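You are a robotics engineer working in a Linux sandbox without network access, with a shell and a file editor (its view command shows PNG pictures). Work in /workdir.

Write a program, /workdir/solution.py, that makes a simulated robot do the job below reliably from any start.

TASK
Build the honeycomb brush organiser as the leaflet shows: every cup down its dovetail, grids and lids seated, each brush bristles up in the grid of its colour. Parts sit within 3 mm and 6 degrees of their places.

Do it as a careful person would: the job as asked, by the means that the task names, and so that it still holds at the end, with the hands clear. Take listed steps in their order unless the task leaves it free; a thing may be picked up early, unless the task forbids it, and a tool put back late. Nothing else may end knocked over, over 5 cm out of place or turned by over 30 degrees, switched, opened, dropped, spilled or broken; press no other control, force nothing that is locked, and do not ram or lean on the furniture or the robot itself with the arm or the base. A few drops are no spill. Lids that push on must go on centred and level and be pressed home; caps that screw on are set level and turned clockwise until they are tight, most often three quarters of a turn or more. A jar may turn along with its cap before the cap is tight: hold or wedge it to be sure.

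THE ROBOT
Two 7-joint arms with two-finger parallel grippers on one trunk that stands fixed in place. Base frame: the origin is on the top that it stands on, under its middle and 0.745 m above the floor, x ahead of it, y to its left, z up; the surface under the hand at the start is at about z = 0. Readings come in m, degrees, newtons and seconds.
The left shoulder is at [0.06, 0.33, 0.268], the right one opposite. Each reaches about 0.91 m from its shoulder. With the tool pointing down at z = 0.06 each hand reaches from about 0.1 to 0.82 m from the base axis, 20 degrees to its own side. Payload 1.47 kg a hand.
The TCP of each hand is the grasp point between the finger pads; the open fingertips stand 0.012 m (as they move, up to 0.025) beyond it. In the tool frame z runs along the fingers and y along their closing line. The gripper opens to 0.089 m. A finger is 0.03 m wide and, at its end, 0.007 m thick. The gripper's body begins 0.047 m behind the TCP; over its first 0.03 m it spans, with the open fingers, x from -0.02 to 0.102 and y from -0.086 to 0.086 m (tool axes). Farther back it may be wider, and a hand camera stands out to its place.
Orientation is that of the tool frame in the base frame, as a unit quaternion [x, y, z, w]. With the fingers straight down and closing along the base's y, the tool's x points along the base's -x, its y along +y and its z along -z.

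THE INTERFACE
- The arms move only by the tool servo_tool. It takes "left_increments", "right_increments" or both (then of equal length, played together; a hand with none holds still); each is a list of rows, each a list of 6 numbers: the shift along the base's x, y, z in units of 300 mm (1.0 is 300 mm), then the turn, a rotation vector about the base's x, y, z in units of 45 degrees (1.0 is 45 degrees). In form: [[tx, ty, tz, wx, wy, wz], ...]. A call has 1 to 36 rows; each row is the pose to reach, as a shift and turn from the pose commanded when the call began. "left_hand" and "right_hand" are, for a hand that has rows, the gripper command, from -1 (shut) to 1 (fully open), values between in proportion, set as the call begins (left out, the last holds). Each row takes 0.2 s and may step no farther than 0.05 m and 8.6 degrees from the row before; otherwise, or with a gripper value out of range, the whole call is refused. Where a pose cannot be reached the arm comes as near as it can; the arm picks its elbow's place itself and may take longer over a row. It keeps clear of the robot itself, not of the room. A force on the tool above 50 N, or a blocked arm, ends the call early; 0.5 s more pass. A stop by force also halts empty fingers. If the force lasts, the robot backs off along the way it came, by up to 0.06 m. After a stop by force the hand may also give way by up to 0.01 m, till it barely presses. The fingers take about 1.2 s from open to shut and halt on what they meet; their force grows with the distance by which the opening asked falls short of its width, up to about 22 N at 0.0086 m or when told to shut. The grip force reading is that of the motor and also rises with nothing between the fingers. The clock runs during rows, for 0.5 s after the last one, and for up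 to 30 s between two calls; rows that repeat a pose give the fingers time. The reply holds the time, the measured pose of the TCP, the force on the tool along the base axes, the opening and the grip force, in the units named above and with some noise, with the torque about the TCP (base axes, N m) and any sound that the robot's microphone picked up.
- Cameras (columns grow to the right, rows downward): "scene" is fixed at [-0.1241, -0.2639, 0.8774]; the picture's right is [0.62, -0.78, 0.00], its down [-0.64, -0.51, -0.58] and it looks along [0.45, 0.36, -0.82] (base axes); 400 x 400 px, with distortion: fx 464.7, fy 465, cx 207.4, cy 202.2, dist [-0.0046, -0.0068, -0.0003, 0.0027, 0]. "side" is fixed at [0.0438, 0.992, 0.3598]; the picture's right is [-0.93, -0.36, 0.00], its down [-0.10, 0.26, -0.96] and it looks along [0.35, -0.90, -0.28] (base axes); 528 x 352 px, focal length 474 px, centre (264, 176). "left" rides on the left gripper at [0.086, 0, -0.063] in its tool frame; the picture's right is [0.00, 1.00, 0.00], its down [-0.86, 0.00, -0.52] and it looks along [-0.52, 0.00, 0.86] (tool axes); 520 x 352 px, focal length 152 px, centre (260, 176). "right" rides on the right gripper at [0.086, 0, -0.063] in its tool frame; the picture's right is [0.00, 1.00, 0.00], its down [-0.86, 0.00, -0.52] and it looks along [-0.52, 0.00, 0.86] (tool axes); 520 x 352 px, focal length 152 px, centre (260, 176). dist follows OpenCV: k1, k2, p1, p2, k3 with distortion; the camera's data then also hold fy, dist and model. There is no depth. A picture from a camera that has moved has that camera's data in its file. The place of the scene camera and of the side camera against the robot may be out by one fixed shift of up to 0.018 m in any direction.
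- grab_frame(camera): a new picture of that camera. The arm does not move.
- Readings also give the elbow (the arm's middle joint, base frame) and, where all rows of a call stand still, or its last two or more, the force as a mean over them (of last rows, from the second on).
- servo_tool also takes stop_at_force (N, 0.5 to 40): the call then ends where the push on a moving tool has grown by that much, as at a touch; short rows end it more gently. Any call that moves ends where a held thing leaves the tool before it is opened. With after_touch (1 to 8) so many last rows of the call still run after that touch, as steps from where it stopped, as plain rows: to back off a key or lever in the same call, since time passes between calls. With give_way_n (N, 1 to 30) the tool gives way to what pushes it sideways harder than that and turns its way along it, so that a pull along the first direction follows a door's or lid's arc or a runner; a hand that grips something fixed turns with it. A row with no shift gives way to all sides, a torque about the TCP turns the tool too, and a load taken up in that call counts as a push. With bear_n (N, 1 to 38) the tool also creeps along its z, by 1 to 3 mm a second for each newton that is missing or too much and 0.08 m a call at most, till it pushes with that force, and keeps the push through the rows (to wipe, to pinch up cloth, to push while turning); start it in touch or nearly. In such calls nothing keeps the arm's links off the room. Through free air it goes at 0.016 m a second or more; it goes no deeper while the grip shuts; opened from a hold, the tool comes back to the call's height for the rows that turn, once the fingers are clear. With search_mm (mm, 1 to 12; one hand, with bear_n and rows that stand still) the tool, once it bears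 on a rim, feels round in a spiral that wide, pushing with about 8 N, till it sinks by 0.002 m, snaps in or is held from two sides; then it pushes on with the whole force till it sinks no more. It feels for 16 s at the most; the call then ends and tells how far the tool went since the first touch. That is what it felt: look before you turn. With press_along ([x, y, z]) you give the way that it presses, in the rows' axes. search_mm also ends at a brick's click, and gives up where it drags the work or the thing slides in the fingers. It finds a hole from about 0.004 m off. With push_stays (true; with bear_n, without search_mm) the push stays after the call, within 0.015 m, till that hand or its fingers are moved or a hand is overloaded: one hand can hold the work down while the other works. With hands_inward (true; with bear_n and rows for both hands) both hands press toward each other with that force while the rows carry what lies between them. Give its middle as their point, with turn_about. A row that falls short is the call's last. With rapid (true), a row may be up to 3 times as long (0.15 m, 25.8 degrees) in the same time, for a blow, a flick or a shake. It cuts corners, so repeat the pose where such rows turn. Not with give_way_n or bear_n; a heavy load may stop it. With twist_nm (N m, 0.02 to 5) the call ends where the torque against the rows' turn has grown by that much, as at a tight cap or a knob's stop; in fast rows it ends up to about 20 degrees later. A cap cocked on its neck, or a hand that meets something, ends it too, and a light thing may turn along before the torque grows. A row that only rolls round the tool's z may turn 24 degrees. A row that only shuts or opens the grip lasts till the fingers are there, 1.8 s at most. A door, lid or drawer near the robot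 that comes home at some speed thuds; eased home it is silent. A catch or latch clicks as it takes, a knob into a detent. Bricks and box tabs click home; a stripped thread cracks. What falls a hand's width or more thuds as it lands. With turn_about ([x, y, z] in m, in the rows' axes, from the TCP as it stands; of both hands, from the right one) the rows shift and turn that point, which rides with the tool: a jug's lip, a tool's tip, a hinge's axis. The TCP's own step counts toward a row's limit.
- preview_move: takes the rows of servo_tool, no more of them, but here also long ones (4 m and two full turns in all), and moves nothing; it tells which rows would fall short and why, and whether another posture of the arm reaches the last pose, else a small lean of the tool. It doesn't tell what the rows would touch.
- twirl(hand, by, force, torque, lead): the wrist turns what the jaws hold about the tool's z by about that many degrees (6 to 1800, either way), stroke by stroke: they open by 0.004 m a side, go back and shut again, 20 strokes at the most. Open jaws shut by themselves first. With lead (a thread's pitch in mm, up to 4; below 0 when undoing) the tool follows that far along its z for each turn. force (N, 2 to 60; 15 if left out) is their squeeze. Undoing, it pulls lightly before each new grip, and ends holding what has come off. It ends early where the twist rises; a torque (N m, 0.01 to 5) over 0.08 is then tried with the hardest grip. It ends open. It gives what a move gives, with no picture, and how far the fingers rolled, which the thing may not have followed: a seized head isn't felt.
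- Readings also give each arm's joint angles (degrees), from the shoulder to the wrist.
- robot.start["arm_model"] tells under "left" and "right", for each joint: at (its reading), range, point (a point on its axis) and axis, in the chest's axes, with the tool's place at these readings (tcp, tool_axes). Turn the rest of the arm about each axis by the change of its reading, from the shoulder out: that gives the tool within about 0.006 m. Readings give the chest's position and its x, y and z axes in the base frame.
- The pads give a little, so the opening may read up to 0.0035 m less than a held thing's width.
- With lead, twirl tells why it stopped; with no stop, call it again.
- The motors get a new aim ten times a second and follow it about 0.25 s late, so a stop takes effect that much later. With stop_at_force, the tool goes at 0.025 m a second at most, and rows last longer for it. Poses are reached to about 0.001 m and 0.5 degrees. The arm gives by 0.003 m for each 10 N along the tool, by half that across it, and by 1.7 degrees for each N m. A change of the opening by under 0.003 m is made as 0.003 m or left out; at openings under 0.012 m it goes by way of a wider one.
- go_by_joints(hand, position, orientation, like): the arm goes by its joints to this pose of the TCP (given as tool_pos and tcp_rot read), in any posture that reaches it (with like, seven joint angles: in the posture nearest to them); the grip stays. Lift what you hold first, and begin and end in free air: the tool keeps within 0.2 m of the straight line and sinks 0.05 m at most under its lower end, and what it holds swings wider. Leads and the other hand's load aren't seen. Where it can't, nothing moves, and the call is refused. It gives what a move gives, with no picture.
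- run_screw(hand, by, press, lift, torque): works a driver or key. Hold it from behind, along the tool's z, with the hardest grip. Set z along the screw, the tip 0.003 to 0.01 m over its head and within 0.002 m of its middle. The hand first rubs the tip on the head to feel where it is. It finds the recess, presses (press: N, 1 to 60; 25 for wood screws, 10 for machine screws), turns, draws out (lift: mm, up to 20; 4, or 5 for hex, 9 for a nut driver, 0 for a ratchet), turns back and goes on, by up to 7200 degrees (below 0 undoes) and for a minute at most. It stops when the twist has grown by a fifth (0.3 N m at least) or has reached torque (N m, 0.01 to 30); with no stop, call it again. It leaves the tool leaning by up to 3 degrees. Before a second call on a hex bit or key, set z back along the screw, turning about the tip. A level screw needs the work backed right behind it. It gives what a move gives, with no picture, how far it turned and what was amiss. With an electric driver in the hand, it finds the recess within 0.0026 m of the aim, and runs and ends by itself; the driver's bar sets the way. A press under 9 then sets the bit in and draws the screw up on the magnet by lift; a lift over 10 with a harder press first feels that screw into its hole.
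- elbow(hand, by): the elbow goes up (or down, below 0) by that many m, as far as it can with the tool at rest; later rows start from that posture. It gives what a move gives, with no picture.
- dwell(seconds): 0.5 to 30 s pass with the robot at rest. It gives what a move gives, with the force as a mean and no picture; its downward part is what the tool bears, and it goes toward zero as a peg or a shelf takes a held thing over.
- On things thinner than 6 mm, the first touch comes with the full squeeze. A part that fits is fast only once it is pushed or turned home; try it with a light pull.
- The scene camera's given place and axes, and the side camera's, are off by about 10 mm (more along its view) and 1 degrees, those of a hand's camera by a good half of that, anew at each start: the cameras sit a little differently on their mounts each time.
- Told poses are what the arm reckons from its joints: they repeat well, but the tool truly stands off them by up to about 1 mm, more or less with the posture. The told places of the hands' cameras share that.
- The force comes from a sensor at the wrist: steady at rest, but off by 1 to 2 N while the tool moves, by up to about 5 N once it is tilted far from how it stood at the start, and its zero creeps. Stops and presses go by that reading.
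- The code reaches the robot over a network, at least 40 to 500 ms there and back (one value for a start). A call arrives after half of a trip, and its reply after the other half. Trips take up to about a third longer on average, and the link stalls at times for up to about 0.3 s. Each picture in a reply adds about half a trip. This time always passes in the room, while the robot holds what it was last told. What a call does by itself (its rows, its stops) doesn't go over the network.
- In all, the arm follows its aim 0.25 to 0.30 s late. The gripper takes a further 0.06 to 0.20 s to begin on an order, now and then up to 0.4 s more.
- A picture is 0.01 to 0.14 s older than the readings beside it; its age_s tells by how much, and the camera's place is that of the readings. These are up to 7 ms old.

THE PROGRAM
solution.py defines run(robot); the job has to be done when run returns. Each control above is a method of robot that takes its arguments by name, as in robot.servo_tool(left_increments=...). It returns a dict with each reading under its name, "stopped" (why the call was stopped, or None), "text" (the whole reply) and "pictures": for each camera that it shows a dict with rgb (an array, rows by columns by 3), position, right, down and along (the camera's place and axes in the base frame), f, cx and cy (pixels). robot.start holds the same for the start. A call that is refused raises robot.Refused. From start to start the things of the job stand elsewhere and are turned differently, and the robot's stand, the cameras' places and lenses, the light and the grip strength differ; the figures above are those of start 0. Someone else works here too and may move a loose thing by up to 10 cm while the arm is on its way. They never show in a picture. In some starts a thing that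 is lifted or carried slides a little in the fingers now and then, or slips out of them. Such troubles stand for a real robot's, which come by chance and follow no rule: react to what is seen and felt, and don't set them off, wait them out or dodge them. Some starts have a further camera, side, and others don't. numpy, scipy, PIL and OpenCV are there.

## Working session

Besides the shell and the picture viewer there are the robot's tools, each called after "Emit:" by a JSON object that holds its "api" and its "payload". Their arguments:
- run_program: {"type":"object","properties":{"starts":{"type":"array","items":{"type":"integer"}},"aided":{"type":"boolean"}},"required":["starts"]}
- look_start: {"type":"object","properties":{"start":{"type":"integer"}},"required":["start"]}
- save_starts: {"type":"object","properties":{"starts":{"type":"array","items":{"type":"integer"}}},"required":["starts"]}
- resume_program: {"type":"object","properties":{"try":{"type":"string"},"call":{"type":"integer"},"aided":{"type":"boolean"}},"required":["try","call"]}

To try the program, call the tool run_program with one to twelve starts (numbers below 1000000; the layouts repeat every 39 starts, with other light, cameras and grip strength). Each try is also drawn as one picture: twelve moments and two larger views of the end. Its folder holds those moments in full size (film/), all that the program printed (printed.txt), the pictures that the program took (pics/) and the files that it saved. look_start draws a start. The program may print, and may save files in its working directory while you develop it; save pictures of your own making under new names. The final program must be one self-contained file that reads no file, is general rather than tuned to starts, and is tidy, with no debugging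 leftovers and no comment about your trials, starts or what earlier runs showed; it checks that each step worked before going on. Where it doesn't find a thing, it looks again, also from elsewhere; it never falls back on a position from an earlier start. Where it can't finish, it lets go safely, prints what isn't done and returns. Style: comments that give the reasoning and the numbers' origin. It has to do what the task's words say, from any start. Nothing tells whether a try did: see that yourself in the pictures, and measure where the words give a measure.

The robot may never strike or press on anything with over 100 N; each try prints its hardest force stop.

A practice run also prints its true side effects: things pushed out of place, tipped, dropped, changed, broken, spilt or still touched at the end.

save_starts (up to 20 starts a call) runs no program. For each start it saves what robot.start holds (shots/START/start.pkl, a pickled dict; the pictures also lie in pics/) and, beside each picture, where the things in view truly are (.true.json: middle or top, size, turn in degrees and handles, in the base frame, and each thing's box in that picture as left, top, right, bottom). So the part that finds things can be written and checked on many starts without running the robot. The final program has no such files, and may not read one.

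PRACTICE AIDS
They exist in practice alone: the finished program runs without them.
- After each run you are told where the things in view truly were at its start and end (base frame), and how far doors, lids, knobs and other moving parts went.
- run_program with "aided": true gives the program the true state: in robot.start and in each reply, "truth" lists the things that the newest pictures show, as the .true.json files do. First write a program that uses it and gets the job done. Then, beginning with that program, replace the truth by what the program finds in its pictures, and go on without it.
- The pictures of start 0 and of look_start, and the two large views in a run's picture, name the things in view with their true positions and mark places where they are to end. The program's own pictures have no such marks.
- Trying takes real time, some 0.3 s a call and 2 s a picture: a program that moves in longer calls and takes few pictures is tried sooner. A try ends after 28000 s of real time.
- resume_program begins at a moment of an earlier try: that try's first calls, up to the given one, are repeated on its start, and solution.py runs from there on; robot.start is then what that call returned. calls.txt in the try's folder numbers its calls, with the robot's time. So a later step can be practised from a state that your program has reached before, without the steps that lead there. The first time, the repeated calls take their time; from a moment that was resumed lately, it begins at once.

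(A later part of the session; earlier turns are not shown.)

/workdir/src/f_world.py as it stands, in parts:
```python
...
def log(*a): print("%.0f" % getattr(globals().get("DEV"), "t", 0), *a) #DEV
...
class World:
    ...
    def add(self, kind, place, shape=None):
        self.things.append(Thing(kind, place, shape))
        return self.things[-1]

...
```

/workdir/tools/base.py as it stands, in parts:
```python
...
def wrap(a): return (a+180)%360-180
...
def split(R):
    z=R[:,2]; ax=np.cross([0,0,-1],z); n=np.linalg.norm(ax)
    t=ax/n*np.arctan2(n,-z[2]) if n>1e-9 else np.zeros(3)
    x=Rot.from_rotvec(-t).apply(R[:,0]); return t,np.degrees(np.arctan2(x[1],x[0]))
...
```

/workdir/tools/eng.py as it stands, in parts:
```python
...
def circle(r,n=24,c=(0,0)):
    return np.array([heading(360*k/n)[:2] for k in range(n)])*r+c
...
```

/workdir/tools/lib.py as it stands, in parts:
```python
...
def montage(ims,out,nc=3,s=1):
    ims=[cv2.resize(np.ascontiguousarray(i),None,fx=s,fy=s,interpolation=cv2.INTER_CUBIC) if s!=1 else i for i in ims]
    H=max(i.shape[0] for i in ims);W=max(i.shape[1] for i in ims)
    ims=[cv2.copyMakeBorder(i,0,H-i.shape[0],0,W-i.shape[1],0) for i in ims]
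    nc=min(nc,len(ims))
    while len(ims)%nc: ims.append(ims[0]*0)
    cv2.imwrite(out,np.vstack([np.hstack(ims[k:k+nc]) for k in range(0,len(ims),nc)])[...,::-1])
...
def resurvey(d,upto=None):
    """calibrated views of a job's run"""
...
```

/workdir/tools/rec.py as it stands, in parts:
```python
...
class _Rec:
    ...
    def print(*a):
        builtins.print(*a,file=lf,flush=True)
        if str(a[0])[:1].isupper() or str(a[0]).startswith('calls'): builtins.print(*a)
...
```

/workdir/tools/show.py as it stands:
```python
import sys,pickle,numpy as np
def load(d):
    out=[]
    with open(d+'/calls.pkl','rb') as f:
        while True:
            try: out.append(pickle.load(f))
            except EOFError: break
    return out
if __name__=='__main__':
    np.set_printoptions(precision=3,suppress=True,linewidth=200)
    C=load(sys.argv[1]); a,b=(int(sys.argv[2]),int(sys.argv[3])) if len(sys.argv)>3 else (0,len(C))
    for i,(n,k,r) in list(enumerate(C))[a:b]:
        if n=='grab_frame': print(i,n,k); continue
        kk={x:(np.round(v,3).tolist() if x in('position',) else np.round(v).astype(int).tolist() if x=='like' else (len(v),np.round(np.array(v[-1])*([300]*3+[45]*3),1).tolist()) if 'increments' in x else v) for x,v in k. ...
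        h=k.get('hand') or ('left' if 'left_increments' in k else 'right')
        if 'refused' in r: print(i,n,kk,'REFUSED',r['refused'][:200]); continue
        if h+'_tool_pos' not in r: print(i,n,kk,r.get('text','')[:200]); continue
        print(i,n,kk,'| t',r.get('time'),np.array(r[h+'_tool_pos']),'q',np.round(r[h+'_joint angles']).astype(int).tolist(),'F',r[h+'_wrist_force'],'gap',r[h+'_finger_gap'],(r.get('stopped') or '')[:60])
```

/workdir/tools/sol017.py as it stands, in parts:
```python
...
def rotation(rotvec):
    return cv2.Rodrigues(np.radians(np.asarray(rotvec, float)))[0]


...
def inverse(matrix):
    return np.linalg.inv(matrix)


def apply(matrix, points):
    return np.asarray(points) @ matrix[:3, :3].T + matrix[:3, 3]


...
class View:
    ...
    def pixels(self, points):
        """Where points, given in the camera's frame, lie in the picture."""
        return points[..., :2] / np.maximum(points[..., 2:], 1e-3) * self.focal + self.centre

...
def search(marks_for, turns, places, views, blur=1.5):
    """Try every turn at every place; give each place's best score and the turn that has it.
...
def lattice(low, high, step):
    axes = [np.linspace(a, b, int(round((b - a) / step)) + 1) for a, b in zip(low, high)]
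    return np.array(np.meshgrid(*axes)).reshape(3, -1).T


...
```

View /workdir/runs/029_start61/film.png

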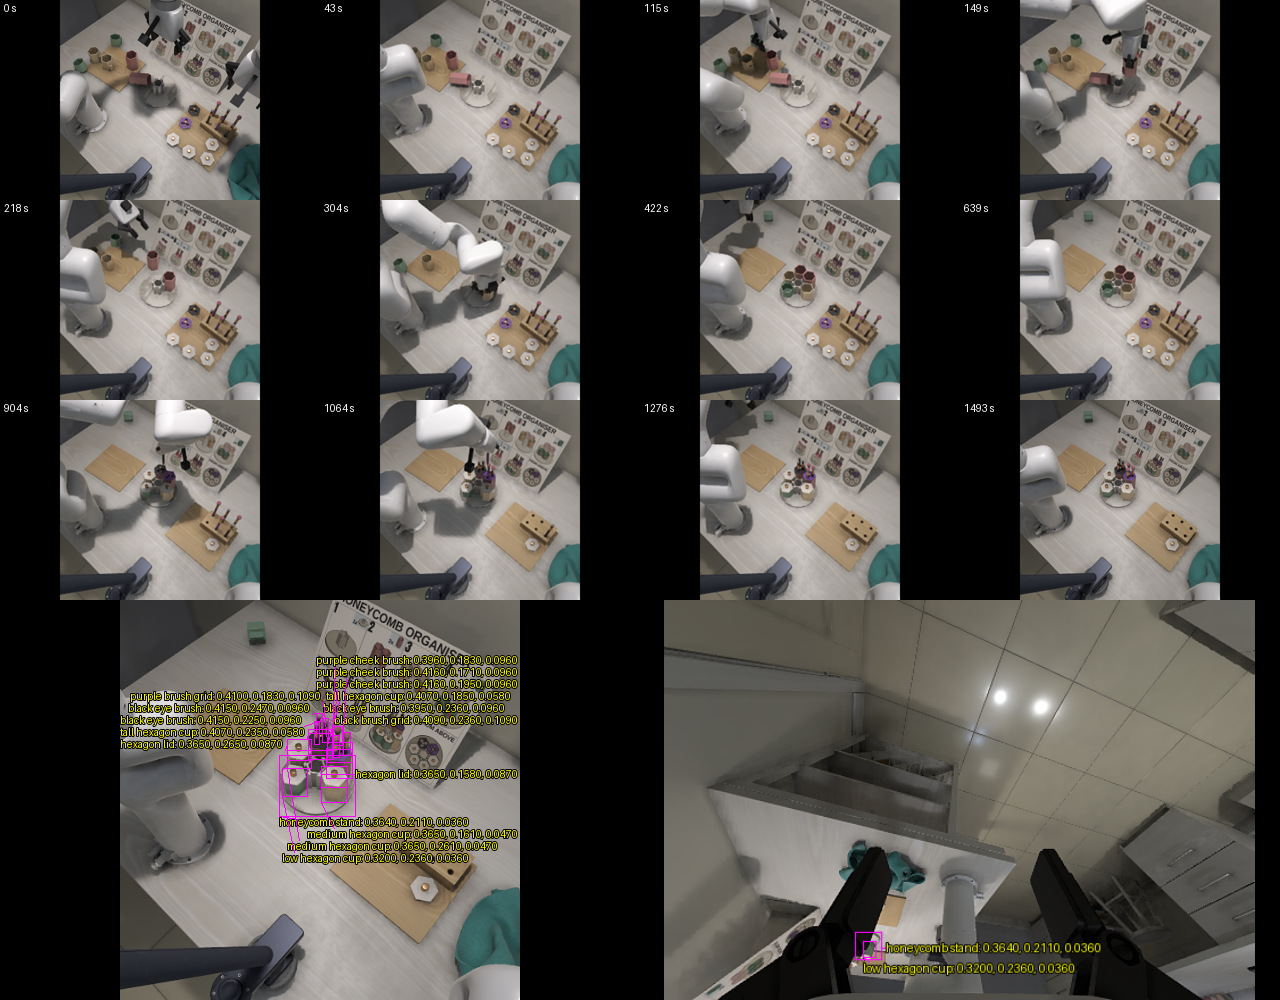

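```bash
cd /workdir && cat src/c_vision.py && grep -n "WALL" src_bak_027/*.py
```

```text
# ----------------------------------------------------------------------------
# Vision: a thing is found by laying its shape over the edges in the pictures.
# ----------------------------------------------------------------------------
# Colours against the table's white, in logarithms so that shade changes only the last trait:
# the range of hue (0 is red, 90 blue), of its strength, and of lightness.
ANY = (-180, 180)
PALETTE = {"pink": ((-35, 18), (0.13, 2), ANY), "tan": ((-75, -45), (0.1, 0.42), ANY),
           "green": ((-168, -95), (0.08, 2), ANY), "purple": ((15, 80), (0.18, 2), ANY),
           "copper": ((-66, -35), (0.3, 2), ANY), "warm": ((-75, -25), (0.12, 2), ANY),
           "white": (ANY, (0, 0.1), (-0.85, 2)), "dark grey": (ANY, (0, 0.2), (-4, -0.35)),
           "black": (ANY, (0, 0.35), (-4, -0.8))}


def with_even_blur(rgb):
    """A picture smoothed against grain, or sharpened, to a blur of 0.75 pixels; lenses range from 0.3 to 1.1.

    Its own blur shows in how much a further one flattens its strongest edges.
    """
    rgb = np.float32(rgb)
    fine, coarse = (np.hypot(*np.gradient(cv2.GaussianBlur(rgb.mean(axis=2), (0, 0), blur))) for blur in (0.5, 1.5))
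    crest = (coarse >= np.percentile(coarse, 98)) & (coarse >= 0.97 * ndimage.maximum_filter(coarse, 3))
    ratio = max(1.3, np.median(ndimage.maximum_filter(fine, 3)[crest] / (coarse[crest] + 1e-6)))
    excess = max(0, (1.5 ** 2 - (0.5 * ratio) ** 2) / (ratio ** 2 - 1)) - 0.75 ** 2
    soft = cv2.GaussianBlur(rgb, (0, 0), np.sqrt(abs(excess)) + 1e-3)
    return soft if excess < 0 else np.maximum(2 * rgb - soft, 0)


class View:
    """One picture of a hand camera."""

    def __init__(self, picture, arm):
        axes = np.array([picture["right"], picture["down"], picture["along"]]).T
        self.told = pose(picture["position"], Rotation.from_matrix(axes).as_matrix())
        self.tool = self.told @ inverse(MOUNT)
        self.arm, self.hand = arm, hand_shape(arm.gap)
        self.rgb = np.ascontiguousarray(picture["rgb"], np.uint8)
        self.focal = float(picture["f"])
        self.centre = np.array([picture["cx"], picture["cy"]]) - 0.5   # pixel middles lie on whole numbers
        self.size = np.array(self.rgb.shape[1::-1])
        self.fields = {}

    @property
    def camera(self):
        return self.told @ self.arm.camera_error

    @property
    def tones(self):
        """The picture for finding edges; the root makes those in shade count like those in light."""
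        return self.cached("tones", lambda: 16 * np.sqrt(with_even_blur(self.rgb) + 8))

    def cached(self, key, make):
        if key not in self.fields:
            self.fields[key] = make()
        return self.fields[key]

    def pixels(self, points):
        """Where points, given in the camera's frame, lie in the picture."""
        return points[..., :2] / np.maximum(points[..., 2:], 1e-3) * self.focal + self.centre

    def shows(self, points, others=()):
        """Which points of the room are in the picture, hidden neither by the hand nor by others."""
        camera = self.camera
        local = apply(inverse(camera), points)
        spots = self.pixels(local)
        clear = (local[:, 2] > 0.02) & np.all((spots > 3) & (spots < self.size - 4), axis=1)
        for shape, place in [(self.hand, self.tool), *others]:
            if not clear.any():
                break
            back = inverse(place)
            eye, ends = apply(back, camera[:3, 3]), apply(back, points[clear])
            rays = ends - eye
            share = np.clip(rays @ (shape.middle - eye) / (rays * rays).sum(axis=1), 0, 1)
            if np.linalg.norm(eye + rays * share[:, None] - shape.middle, axis=1).min() < shape.reach:
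                clear[clear] = ~shape.hides(eye, ends)
        return clear

    def tones_at(self, points):
        spots = self.pixels(apply(inverse(self.camera), points))
        return cv2.remap(self.tones, np.float32(spots[None]), None, cv2.INTER_LINEAR, borderMode=cv2.BORDER_REPLICATE)[0]

    def visible_edges(self, shape, place, others=()):
        marks = shape.edges(apply(inverse(place), self.camera[:3, 3]))
        return marks[self.shows(apply(place, marks[:, :3]), [(shape, place), *others])]

    def match(self, marks, to_camera, span):
        """Look across each mark, span pixels either way, for the picture's edge.

        Gives the edge's offset, how clear it is (0 to 1), the mark's weight, and how the
        offset changes with the twelve numbers of to_camera.
        """
        points = apply(to_camera, marks[:, :3])
        spots = self.pixels(points)
        along = self.pixels(points + marks[:, 3:6] @ to_camera[:3, :3].T * 1e-3) - spots
        scale = np.linalg.norm(along, axis=1) + 1e-9
        along /= scale[:, None]
        across = along[:, ::-1] * (1, -1)
        steps = np.arange(-span - 1, span + 1.01, 0.5)
        line = spots[:, None] + across[:, None] * steps[:, None]
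        profile = sum(cv2.remap(self.tones, (line + k * along[:, None]).astype(np.float32), None, cv2.INTER_CUBIC,
                                borderMode=cv2.BORDER_REPLICATE) for k in (-1, 0, 1)) / 3
        slope = np.linalg.norm(profile[:, 2:] - profile[:, :-2], axis=2)
        before, here, after = slope[:, :-2], slope[:, 1:-1], slope[:, 2:]
        offsets = steps[2:-2] + 0.25 * (after - before) / np.maximum(2 * here - before - after, 1e-6)
        # Grain alone gives slopes of about 2 a pixel; an edge counts half at 6.
        clarity = ((here >= before) & (here > after)) * here ** 2 / (here ** 2 + 6.0 ** 2)
        best = np.arange(len(marks)), (clarity * np.exp(-2 * (steps[2:-2] / span) ** 2)).argmax(axis=1)
        depth = np.maximum(points[:, 2:], 1e-3)
        rate = np.hstack([across, -(across * points[:, :2]).sum(axis=1, keepdims=True) / depth]) * self.focal / depth
        rate = rate[:, :, None] * np.hstack([marks[:, :3], np.ones((len(marks), 1))])[:, None]
        # Marks are about 4 mm apart: those that crowd closer than 3 pixels share their weight.
        weight = marks[:, 6] * np.minimum(1, scale * 4 / 3)
        return np.where(clarity[best] > 0, offsets[best], 0), clarity[best], weight, rate.reshape(-1, 12)

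    def edge_field(self, blur):
        """Edge directions, as doubled angles so that dark to light equals light to dark, spread by blur."""
        def make():
            dx, dy = (cv2.Sobel(self.tones, cv2.CV_32F, *order, scale=1 / 8) for order in ((1, 0), (0, 1)))
            power = (dx * dx + dy * dy).sum(axis=2) + 6.0 ** 2
            field = np.dstack([(dy * dy - dx * dx).sum(axis=2) / power, -2 * (dx * dy).sum(axis=2) / power])
            field = cv2.GaussianBlur(field * self.open_part()[..., None], (0, 0), blur)
            return np.dstack([field, self.open_part()])
        return self.cached(("edges", blur), make)

    def open_part(self):
        """1 where the picture shows the room and 0 where it shows the hand."""
        def make():
            spots = np.dstack(np.meshgrid(np.arange(1.5, self.size[0], 4), np.arange(1.5, self.size[1], 4)))
            rays = np.dstack([(spots - self.centre) / self.focal, np.ones(spots.shape[:2])]).reshape(-1, 3)
            lens = MOUNT @ self.arm.camera_error
            hidden = self.hand.hides(lens[:3, 3], apply(lens, rays)).reshape(spots.shape[:2])
            hidden = ndimage.binary_dilation(hidden)
            return cv2.resize(np.float32(~hidden), tuple(self.size), interpolation=cv2.INTER_NEAREST)
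        return self.cached("open", make)

    def painted(self, colour):
        """1 where the picture has a colour of the palette, -1 where it has not, 0 on the hand."""
        def classify():
            pixels = self.rgb[self.open_part() > 0][::7].astype(np.float32) + 1
            grey = pixels[pixels.max(axis=1) < 1.3 * pixels.min(axis=1)]
            grey = grey if len(grey) > 100 else pixels
            level = grey.sum(axis=1)
            white = np.median(grey[level >= np.percentile(level, 60)], axis=0)     # the table
            red, green, blue = cv2.split(np.log(cv2.GaussianBlur(self.rgb / white, (0, 0), 0.7) + 0.03))
            traits = (np.degrees(np.arctan2(blue - green, red - green)), np.hypot(blue - green, red - green),
                      (red + green + blue) / 3)
            inside = {name: np.all([(low <= trait) & (trait <= high) for trait, (low, high) in zip(traits, bounds)],
                                   axis=0) for name, bounds in PALETTE.items()}
            return {name: np.int8((2 * mask - 1) * self.open_part()) for name, mask in inside.items()}
        return self.cached("palette", classify)[colour]

    def colour_votes(self, points, colour):
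        """The same at points of the room, with 0 for those outside the picture."""
        spots = np.round(self.pixels(apply(inverse(self.camera), points))).astype(int)
        within = np.all((spots >= 0) & (spots < self.size), axis=-1)
        return self.painted(colour)[spots[..., 1] * within, spots[..., 0] * within] * within

    def nearness(self, points):
        """How much this view counts at the points: less and less beyond 0.2 m."""
        return np.float32(np.minimum(1, 0.2 / np.linalg.norm(points - self.camera[:3, 3], axis=-1)) ** 3)


class Fit:
    """How a shape lies over the pictures: its pose, the share of its visible edges that the
    pictures bear out, and how much of it was visible (in marks)."""

    def __init__(self, place, support, seen):
        self.pose, self.support, self.seen = place, support, seen


def adjust(terms, slack, spans):
    """Least squares on the distances from marks to the pictures' edges.

    terms: (view, marks, function from the unknowns to the marks' frame in the camera's)
    slack: how far each unknown is expected to lie from 0
    spans: how many pixels far to look for edges, round by round
    """
    unknowns, steps = np.zeros(len(slack)), np.eye(len(slack)) * 0.01
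    prior = np.diag(0.5 / np.square(slack))     # edges are good to about 0.7 pixels, as neighbours err alike
    terms = [term for term in terms if len(term[1])]
    for span in spans if terms else ():
        rows = []
        for view, marks, frame in terms:
            now = frame(unknowns)
            offset, clarity, weight, rate = view.match(marks, now, span)
            change = np.array([(frame(unknowns + step) - now)[:3].ravel() for step in steps]).T / 0.01
            rows.append(np.column_stack([offset, clarity * weight, rate @ change]))
        rows = np.vstack(rows)
        offset, weight, jacobian, move = rows[:, 0], rows[:, 1], rows[:, 2:], np.zeros(len(slack))
        for _ in range(4):
            robust = weight / (1 + ((offset - jacobian @ move) / (0.25 * span)) ** 2)
            move = np.linalg.solve(jacobian.T @ (jacobian * robust[:, None]) + prior,
                                   jacobian.T @ (robust * offset) - prior @ unknowns)
        unknowns = unknowns + move
    return unknowns


def judge(shape, place, views, others=(), edges=None):
    borne = seen = 0.0
    for view in views:
        marks = view.visible_edges(shape, place, others) if edges is None else edges(view)
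        if len(marks):
            offset, clarity, weight, _ = view.match(marks, inverse(view.camera) @ place, 2)
            borne += (weight * clarity * np.exp(-(offset / 0.8) ** 2)).sum()
            seen += weight.sum()
    return Fit(place, borne / max(seen, 1e-6), seen)


# Slack in millimetres and degrees along and about a thing's own axes.
FREE = (8, 8, 8, 10, 10, 10)
ON_TABLE = (8, 8, 0.01, 0.01, 0.01, 8)
WIDE, NARROW = (5, 4, 3, 2, 2, 1.5), (3, 2, 1.5, 1.5)


def refine(shape, place, views, others=(), slack=FREE, spans=WIDE, pivot=None):
    """Settle a rough pose onto the pictures' edges. The slack counts from pivot, a pose in the shape's frame."""
    pivot = shift(*shape.middle) if pivot is None else pivot
    start, back = place @ pivot, inverse(pivot)
    terms = [(view, view.visible_edges(shape, place, others),
              lambda x, first=inverse(view.camera) @ start: first @ nudge(x) @ back) for view in views]
    return judge(shape, start @ nudge(adjust(terms, slack, spans)) @ back, views, others)


def sweep(view, marks, places, blur):
    """Lay marks, already turned, at many places of the room: the same marks at all, or its own at each.

    Gives for each place the agreement with the picture's edges and the weight of the marks in sight.
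    """
    back, marks = np.float32(inverse(view.camera)), np.float32(marks)
    points, along = (marks[..., k:k + 3] @ back[:3, :3].T for k in (0, 3))
    origins = apply(back, np.float32(places))
    x, y, z = (origins[:, k, None] + points[..., k] for k in range(3))
    z = np.maximum(z, 1e-3)
    x, y = x / z, y / z
    dx, dy = along[..., 0] - x * along[..., 2], along[..., 1] - y * along[..., 2]
    centre = np.float32(view.centre)
    found = cv2.remap(view.edge_field(blur), x * view.focal + centre[0], y * view.focal + centre[1], cv2.INTER_LINEAR)
    agreement = (found[..., 0] * (dx * dx - dy * dy) + found[..., 1] * 2 * dx * dy) / (dx * dx + dy * dy + 1e-6)
    return (agreement * marks[..., 6]).sum(axis=1), (found[..., 2] * marks[..., 6]).sum(axis=1)


def search(marks_for, turns, places, views, blur=1.5):
    """Try every turn at every place; give each place's best score and the turn that has it.

    marks_for(view, turn) gives the marks to try, about the point that is to lie at the place.
    Views count the more the nearer they are and the more of the marks they show.
    """
    scores = np.zeros((len(turns), len(places)), np.float32)
    nearness = [view.nearness(places) for view in views]
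    for row, turn in zip(scores, turns):
        total = np.full(len(places), 2.0, np.float32)     # keeps a few stray marks from scoring high
        for view, near in zip(views, nearness):
            marks = marks_for(view, turn)
            if len(marks) and near.max() > 0.05:
                marks = np.hstack([marks[:, :3] @ turn.T, marks[:, 3:6] @ turn.T, marks[:, 6:]])
                agreement, weight = sweep(view, marks, places, blur)
                row += agreement * near
                total += weight * near
        row /= total
    return scores.max(axis=0), scores.argmax(axis=0)


def lattice(low, high, step):
    axes = [np.linspace(a, b, int(round((b - a) / step)) + 1) for a, b in zip(low, high)]
    return np.array(np.meshgrid(*axes)).reshape(3, -1).T


def peaks(scores, places, apart, most):
    """Indices of the best places that lie at least apart from each other."""
    scores, found = scores.copy(), []
    while len(found) < most and scores.max(initial=0) > 0:
        found.append(scores.argmax())
        scores[np.linalg.norm(places - places[found[-1]], axis=1) < apart] = 0
    return found
```

```bash
cd /workdir && cat > /tmp/v1.py <<'EOF'
from lib import *
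C,A,V,stand=resurvey('runs/029_start61')
V=[v for v in V if v.t<75]
print(len(V),[(v.arm.name[0],round(v.t)) for v in V])
ims=[]
for v in V[:8:2]+V[12:18:2]+V[6:8]:
    im=v.rgb.copy()
    pts=np.array([(0.735,y,0) for y in np.arange(-0.5,0.85,0.05)])
    q=apply(inverse(v.camera),pts); q=q[q[:,2]>0.03]
    for p in v.pixels(q): cv2.circle(im,(int(p[0]),int(p[1])),1,(255,0,0),-1)
    ims.append(im)
montage(ims,'/tmp/m.png',3)
EOF
./py /tmp/v1.py
```

```text
22 [('l', 6), ('l', 8), ('l', 11), ('l', 13), ('l', 15), ('l', 17), ('l', 20), ('l', 22), ('l', 30), ('l', 34), ('l', 36), ('l', 38), ('r', 46), ('r', 48), ('r', 50), ('r', 52), ('r', 57), ('r', 59), ('r', 62), ('r', 64), ('r', 67), ('r', 69)]
```

View /tmp/m.png

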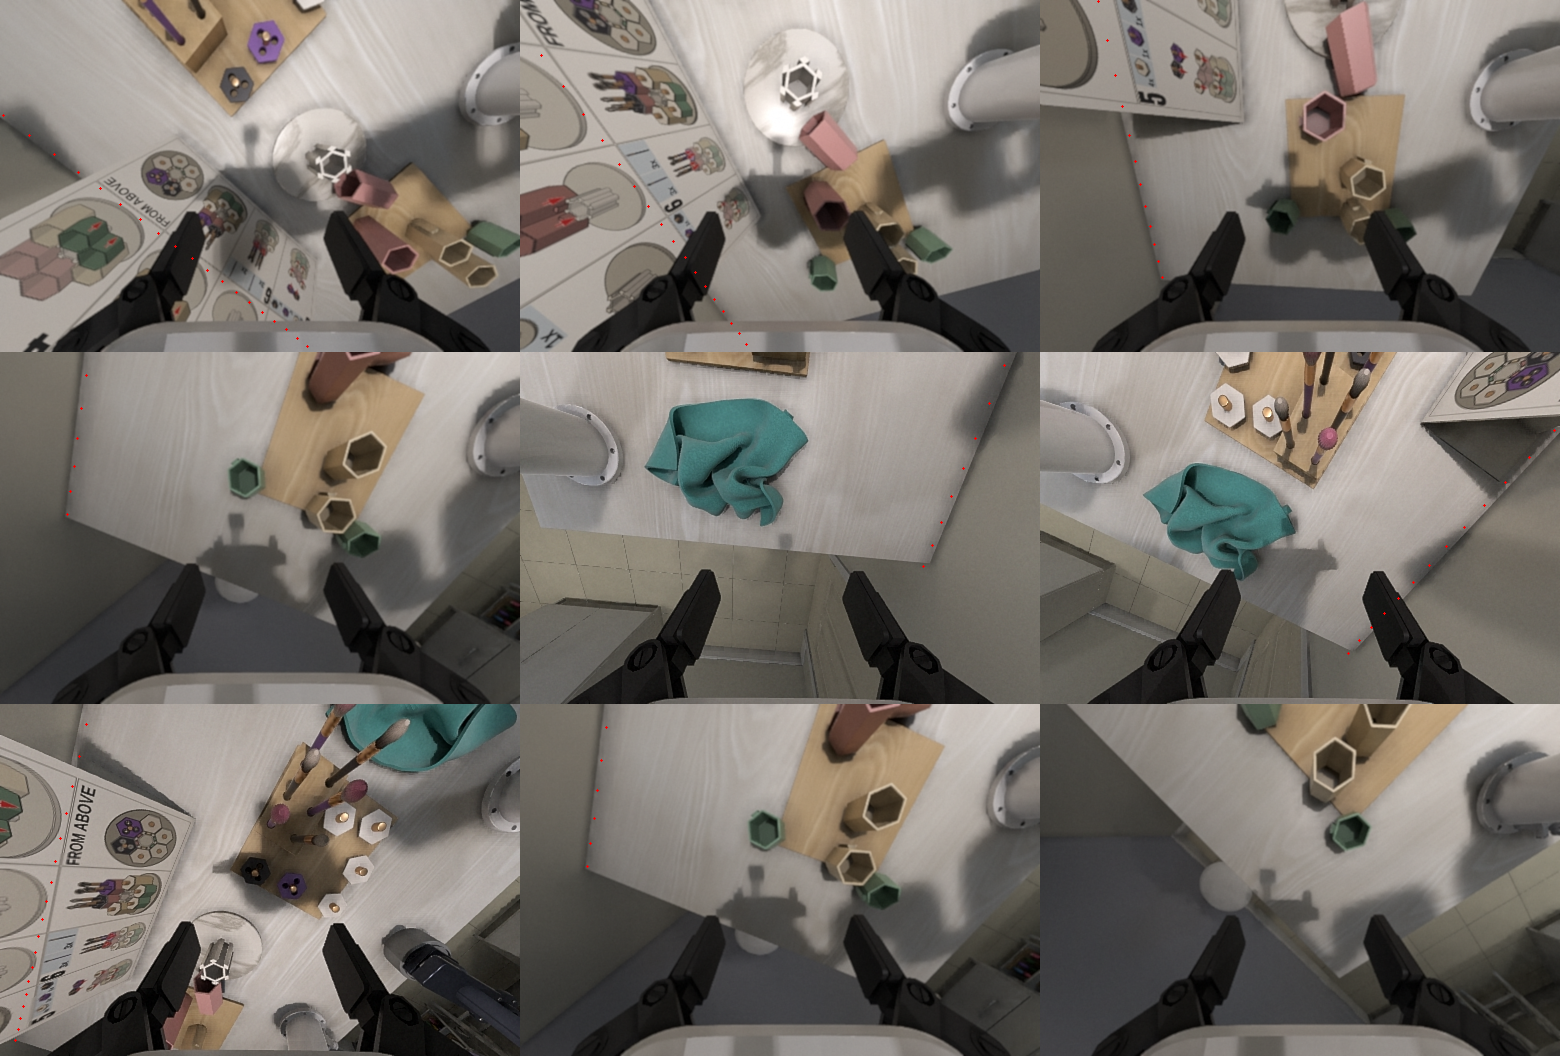

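```bash
cd /workdir && grep -n -B2 -A14 "def body_slack" src_bak_027/g_planner.py; grep -n -A42 "def find_leaflet" src/e_finding.py; ls runs | tr '\n' ' '
```

```text
186-        return Space([thing for thing in self.world.things if thing not in but])
187-
188:    def body_slack(self, arm, joints, gap, space):
189-        """By how much a posture is clear of the robot itself, of the room and of the things."""
190-        tool, upper, fore = arm.links(joints)
191-        back, boxes, other = inverse(tool), hand_boxes(gap), self.rest_links[self.other(arm)]
192-        links = np.vstack([upper[8:], fore])
193-        x, _, z = np.vstack([links, apply(tool, [(0, 0, -0.15), (0, 0, -0.03), (0.06, 0, -0.07)])]).T + LINK_RADIUS
194-        return min(box_distance(apply(back, upper), boxes) - 0.068,     # what the robot allows to its own links
195-                   box_distance(apply(back, other), boxes) - 0.15,      # and to the other arm's
196-                   box_distance(apply(back, MAST), boxes) - 0.06,
197-                   spatial.distance.cdist(links, other).min() - 0.19,
198-                   spatial.distance.cdist(links, MAST).min() - 0.06 - LINK_RADIUS,
199-                   space.round_points(links, 0.1) - 0.02 - LINK_RADIUS,
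200-                   links[:, 2].min() - 0.03 - LINK_RADIUS,
201-                   # The wall behind the table is at x = 0.73; from z = 0.5 up, a lamp stands out to x = 0.575.
202-                   (0.7 - x).min(), np.maximum(0.56 - x, 0.485 - z).min())
78:def find_leaflet(views):
79-    """The leaflet leans back by 30 degrees on an easel, somewhere along the back of the table."""
80-    shape, places = SHAPES["leaflet"], lattice((0.42, 0.0, 0), (0.6, 0.44, 0), 0.004)
81-    turns = [rotation((0, 0, yaw)) @ rotation((0, 30, 0)) for yaw in range(-14, 15, 2)]
82-    scores, best = search(lambda view, turn: shape.marks[::2], turns, places, views)
83-    k = scores.argmax()
84-    fit = refine(shape, pose(places[k], turns[best[k]]), views, slack=(3, 3, 1, 0.3, 0.5, 1), pivot=np.eye(4))
85-    return fit if fit.support > 0.35 else None      # its thin lines bear less than a body's edges
86-
87-
88-def attitudes(tilts, step, rolls):
89-    """Turns that tilt a thing's axis by each of tilts, toward all sides, step degrees apart."""
90-    return [rotation((0, 0, side)) @ rotation((0, tilt, 0)) @ rotation((0, 0, roll)) for tilt in tilts
91-            for side in np.linspace(0, 360, max(1, round(360 * np.sin(np.radians(tilt)) / step)), endpoint=False)
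92-            for roll in rolls]
93-
94-
95-def ways_to_rest(kind, fallen):
96-    """How a cup or cover may lie. Each way is the height of a point on its axis, the heights above the
97-    table at which that point may be, the part's turns, and colours that have to show near that point."""
98-    paint, colour = SHAPES[kind].paint, COLOUR[kind]
99-    standing = attitudes((0, 14), 14, range(0, 60, 10))     # one foot on the board's edge tilts a part
100-    if kind in CUPS:
101-        height = CUP_HEIGHT[kind]
102-        if fallen:
103-            ball = UP * height / 2 + 0.015 * np.vstack([np.eye(3), -np.eye(3)])
104-            return [(height / 2, np.arange(0.026, 0.058, 0.004), attitudes((30, 45, 60, 75, 90), 10, (0, 30)), {colour: ball})]
105-        return [(height, height + np.array([0.001, BOARD_TOP - 0.001, PLATE_TOP]), standing, paint)]
106-    if not fallen:
107-        return [(LID_TOP, np.arange(0.012, 0.025, 0.004), standing, paint)]
108-    # A fallen cover may lie on the organiser, stand on edge, or rest on its knob and an edge of its plate.
109-    paint, rolls = {"warm": [UP * 0.019], colour: 0.4 * paint[colour]}, range(0, 60, 15)
110-    return [(LID_TOP, np.arange(0.012, 0.125, 0.004), attitudes((0, 15, 30, 50), 16, rolls), paint),
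111-            (LID_TOP, np.arange(0.024, 0.038, 0.004), attitudes((70, 90), 16, rolls), paint),
112-            (0, 0.025 + np.array([0, BOARD_TOP]), attitudes([141], 9, [0]), {colour: paint[colour] * (1, 1, 0)})]
113-
114-
115-def colour_share(views, points, colour):
116-    """How much of points (places by points by 3) has the colour, over the views that show them."""
117-    agree, total = 0.0, 0.05
118-    for view in views:
119-        votes, near = view.colour_votes(points, colour), view.nearness(points[:, 0])
120-        agree, total = agree + (votes > 0).mean(axis=1) * near, total + (votes != 0).mean(axis=1) * near
003_start0 004_start2 005_start2 006_start0 006_start22 006_start4 006_start9 007_start9 008_start9 009_start9 010_start9 011_start2 012_start1 012_start3 013_start0 013_start1 013_start3 013_start5 014_start5 015_start5 016_start5 017_start0 017_start3 017_start5 017_start6 018_start6 019_start0 019_start11 019_start12 019_start2 019_start4 019_start5 019_start7 019_start9 020_start0 020_start11 020_start2 020_start4 020_start5 020_start9 021_start11 021_start14 021_start22 021_start25 021_start36 021_start4 021_start5 021_start9 022_start16 022_start21 022_start22 022_start25 022_start32 022_start33 022_start4 022_start9 023_start25 023_start32 023_start34 023_start4 024_start10 024_start13 024_start17 024_start8 025_start15 025_start18 025_start19 025_start20 026_start15 027_start23 027_start24 027_start26 027_start27 027_start28 027_start29 027_start30 027_start31 027_start35 027_start37 027_start38 028_start26 028_start27 029_start104 029_start43 029_start48 029_start49 029_start50 029_start53 029_start56 029_start61 029_start64 029_start65 
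```

```bash
cd /workdir && cat > /tmp/wall.py <<'EOF'
from lib import *
import re,time
def probe(views):
    marks=np.array([(0, y, 0, 0, 1, 0, 1) for y in np.arange(-0.1, 0.1, 0.004)])
    turns=[rotation((0,0,yaw)) for yaw in range(-8,9,2)]
    out=[]
    for y in (-0.25,0.57):
        places=lattice((0.6,y,0),(0.88,y,0),0.004)
        s,b=search(lambda v,t:marks,turns,places,views)
        k=s.argmax(); far=np.abs(places[:,0]-places[k,0])>0.02
        out.append((places[k,0],s[k],s[far].max(),-8+2*b[k]))
    return out
seen=set()
for d in sorted(glob.glob('runs/02[0-9]_*'))[::-1]:
    if not os.path.exists(d+'/calls.pkl') or '028' in d or '026_' in d: continue
    s=int(d.split('start')[1])
    if s in seen: continue
    seen.add(s)
    try: C,A,V,stand=resurvey(d)
    except Exception as e: print(d,'ERR',e); continue
    txt=open(d+('/log.txt' if os.path.exists(d+'/log.txt') else '/printed.txt')).read()
    t=[int(m) for m in re.findall(r'^(\d+) calibrated right',txt,re.M)][0]
    V=[v for v in V if v.t<=t+1]
    t0=time.time(); o=probe(V); 
    m=re.search(r'rack\((\S+) (\S+) \S+ y(\S+)',txt)
    rx,ry,ryaw=(float(m[1]),float(m[2]),wrap(float(m[3]),90)) if m else (0,0,0)
    sl=(o[1][0]-o[0][0])/0.82
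    print(d,' | '.join('%.3f s%.2f (%.2f) %d'%x for x in o),'yaw %.1f rackyaw %.0f'%(-np.degrees(sl),ryaw),'behind rack %.3f'%(o[0][0]+sl*(ry+0.25)-rx),'%.2fs'%(time.time()-t0),flush=True)
EOF
./py /tmp/wall.py
```

```text
runs/029_start65 0.700 s0.31 (0.18) 4 | 0.696 s0.43 (0.10) 0 yaw 0.3 rackyaw -6 behind rack 0.368 0.53s
runs/029_start64 0.752 s0.41 (0.19) -4 | 0.744 s0.46 (0.14) 0 yaw 0.6 rackyaw 0 behind rack 0.365 0.44s
runs/029_start61 0.752 s0.41 (0.22) -2 | 0.744 s0.39 (0.12) 2 yaw 0.6 rackyaw 0 behind rack 0.364 0.56s
runs/029_start56 0.756 s0.40 (0.26) 2 | 0.744 s0.45 (0.12) 0 yaw 0.8 rackyaw 3 behind rack 0.383 0.43s
runs/029_start53 0.764 s0.39 (0.24) 2 | 0.744 s0.44 (0.12) 0 yaw 1.4 rackyaw -3 behind rack 0.387 0.41s
runs/029_start50 0.748 s0.37 (0.13) -4 | 0.744 s0.37 (0.10) 0 yaw 0.3 rackyaw 0 behind rack 0.360 0.51s
runs/029_start49 0.756 s0.38 (0.20) 0 | 0.744 s0.40 (0.11) 0 yaw 0.8 rackyaw -1 behind rack 0.367 0.38s
runs/029_start48 0.752 s0.39 (0.16) -4 | 0.744 s0.46 (0.14) 0 yaw 0.6 rackyaw 0 behind rack 0.365 0.37s
runs/029_start43 0.752 s0.34 (0.14) -2 | 0.744 s0.40 (0.09) 0 yaw 0.6 rackyaw 0 behind rack 0.365 0.38s
runs/029_start104 0.704 s0.34 (0.16) 0 | 0.692 s0.44 (0.14) 0 yaw 0.8 rackyaw -7 behind rack 0.373 0.46s
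runs/027_start38 0.752 s0.33 (0.17) -2 | 0.744 s0.43 (0.12) 0 yaw 0.6 rackyaw 2 behind rack 0.370 0.47s
runs/027_start37 0.756 s0.31 (0.12) 0 | 0.744 s0.38 (0.12) 0 yaw 0.8 rackyaw -2 behind rack 0.380 0.37s
runs/027_start35 0.748 s0.41 (0.17) -4 | 0.740 s0.44 (0.11) 0 yaw 0.6 rackyaw 0 behind rack 0.360 0.50s
runs/027_start31 0.752 s0.35 (0.18) -2 | 0.744 s0.46 (0.12) 0 yaw 0.6 rackyaw 0 behind rack 0.364 0.48s
runs/027_start30 0.760 s0.31 (0.18) -2 | 0.744 s0.45 (0.13) 0 yaw 1.1 rackyaw 1 behind rack 0.371 0.51s
runs/027_start29 0.752 s0.35 (0.17) -2 | 0.744 s0.47 (0.13) 0 yaw 0.6 rackyaw 0 behind rack 0.365 0.51s
runs/027_start28 0.748 s0.34 (0.13) -4 | 0.744 s0.42 (0.12) 0 yaw 0.3 rackyaw 1 behind rack 0.361 0.41s
runs/027_start27 0.756 s0.39 (0.20) -2 | 0.744 s0.46 (0.12) 0 yaw 0.8 rackyaw 1 behind rack 0.367 0.44s
runs/027_start26 0.704 s0.40 (0.24) 2 | 0.692 s0.44 (0.15) 0 yaw 0.8 rackyaw -7 behind rack 0.372 0.48s
runs/027_start24 0.744 s0.44 (0.17) 0 | 0.744 s0.42 (0.14) 0 yaw -0.0 rackyaw 0 behind rack 0.358 0.53s
runs/027_start23 0.752 s0.30 (0.13) -4 | 0.744 s0.43 (0.11) 0 yaw 0.6 rackyaw 1 behind rack 0.365 0.52s
runs/025_start20 0.748 s0.43 (0.19) -4 | 0.744 s0.41 (0.08) 0 yaw 0.3 rackyaw -2 behind rack 0.369 0.44s
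runs/025_start19 0.752 s0.35 (0.18) -2 | 0.748 s0.40 (0.11) 0 yaw 0.3 rackyaw 0 behind rack 0.364 0.41s
runs/025_start18 0.752 s0.34 (0.16) -4 | 0.740 s0.42 (0.11) 0 yaw 0.8 rackyaw -3 behind rack 0.367 0.51s
runs/025_start15 0.748 s0.33 (0.12) -4 | 0.748 s0.43 (0.12) 0 yaw -0.0 rackyaw -1 behind rack 0.362 0.42s
runs/024_start8 0.752 s0.29 (0.17) 0 | 0.744 s0.41 (0.11) 0 yaw 0.6 rackyaw 1 behind rack 0.366 0.56s
runs/024_start17 0.752 s0.36 (0.23) 0 | 0.748 s0.43 (0.12) 0 yaw 0.3 rackyaw 3 behind rack 0.377 0.41s
runs/024_start13 0.752 s0.42 (0.19) -2 | 0.740 s0.36 (0.10) 0 yaw 0.8 rackyaw 0 behind rack 0.364 0.51s
runs/024_start10 0.756 s0.39 (0.27) 4 | 0.744 s0.45 (0.12) 0 yaw 0.8 rackyaw 0 behind rack 0.368 0.39s
runs/023_start4 0.748 s0.38 (0.15) -4 | 0.744 s0.40 (0.13) 0 yaw 0.3 rackyaw -1 behind rack 0.361 0.41s
runs/023_start34 0.752 s0.32 (0.20) -2 | 0.744 s0.42 (0.10) 0 yaw 0.6 rackyaw 0 behind rack 0.364 0.53s
runs/023_start32 0.748 s0.41 (0.17) -4 | 0.748 s0.31 (0.13) 0 yaw -0.0 rackyaw 4 behind rack 0.366 0.61s
runs/023_start25 0.752 s0.39 (0.17) -2 | 0.744 s0.46 (0.13) 0 yaw 0.6 rackyaw 0 behind rack 0.365 0.45s
runs/022_start9 0.752 s0.43 (0.20) -2 | 0.744 s0.37 (0.12) 0 yaw 0.6 rackyaw 0 behind rack 0.364 0.42s
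runs/022_start33 0.752 s0.36 (0.16) -2 | 0.744 s0.32 (0.08) 0 yaw 0.6 rackyaw -1 behind rack 0.364 0.44s
runs/022_start22 0.748 s0.38 (0.16) -4 | 0.748 s0.40 (0.11) 0 yaw -0.0 rackyaw 0 behind rack 0.361 0.54s
runs/022_start21 0.752 s0.44 (0.19) -4 | 0.744 s0.42 (0.13) 0 yaw 0.6 rackyaw -1 behind rack 0.371 0.50s
runs/022_start16 0.748 s0.39 (0.16) -4 | 0.740 s0.48 (0.13) 0 yaw 0.6 rackyaw -1 behind rack 0.361 0.41s
runs/021_start5 0.748 s0.34 (0.15) -2 | 0.744 s0.49 (0.13) 0 yaw 0.3 rackyaw 0 behind rack 0.361 0.49s
runs/021_start36 0.744 s0.48 (0.22) 0 | 0.744 s0.26 (0.19) 0 yaw -0.0 rackyaw 0 behind rack 0.356 0.52s
runs/021_start14 0.752 s0.33 (0.25) 0 | 0.744 s0.42 (0.11) 0 yaw 0.6 rackyaw -4 behind rack 0.376 0.41s
runs/021_start11 0.748 s0.39 (0.16) -2 | 0.748 s0.31 (0.11) 0 yaw -0.0 rackyaw 0 behind rack 0.361 0.56s
runs/020_start2 0.748 s0.42 (0.18) -4 | 0.744 s0.44 (0.14) 0 yaw 0.3 rackyaw -1 behind rack 0.360 0.43s
runs/020_start0 0.756 s0.41 (0.21) 0 | 0.744 s0.44 (0.13) 0 yaw 0.8 rackyaw 0 behind rack 0.368 0.45s
```

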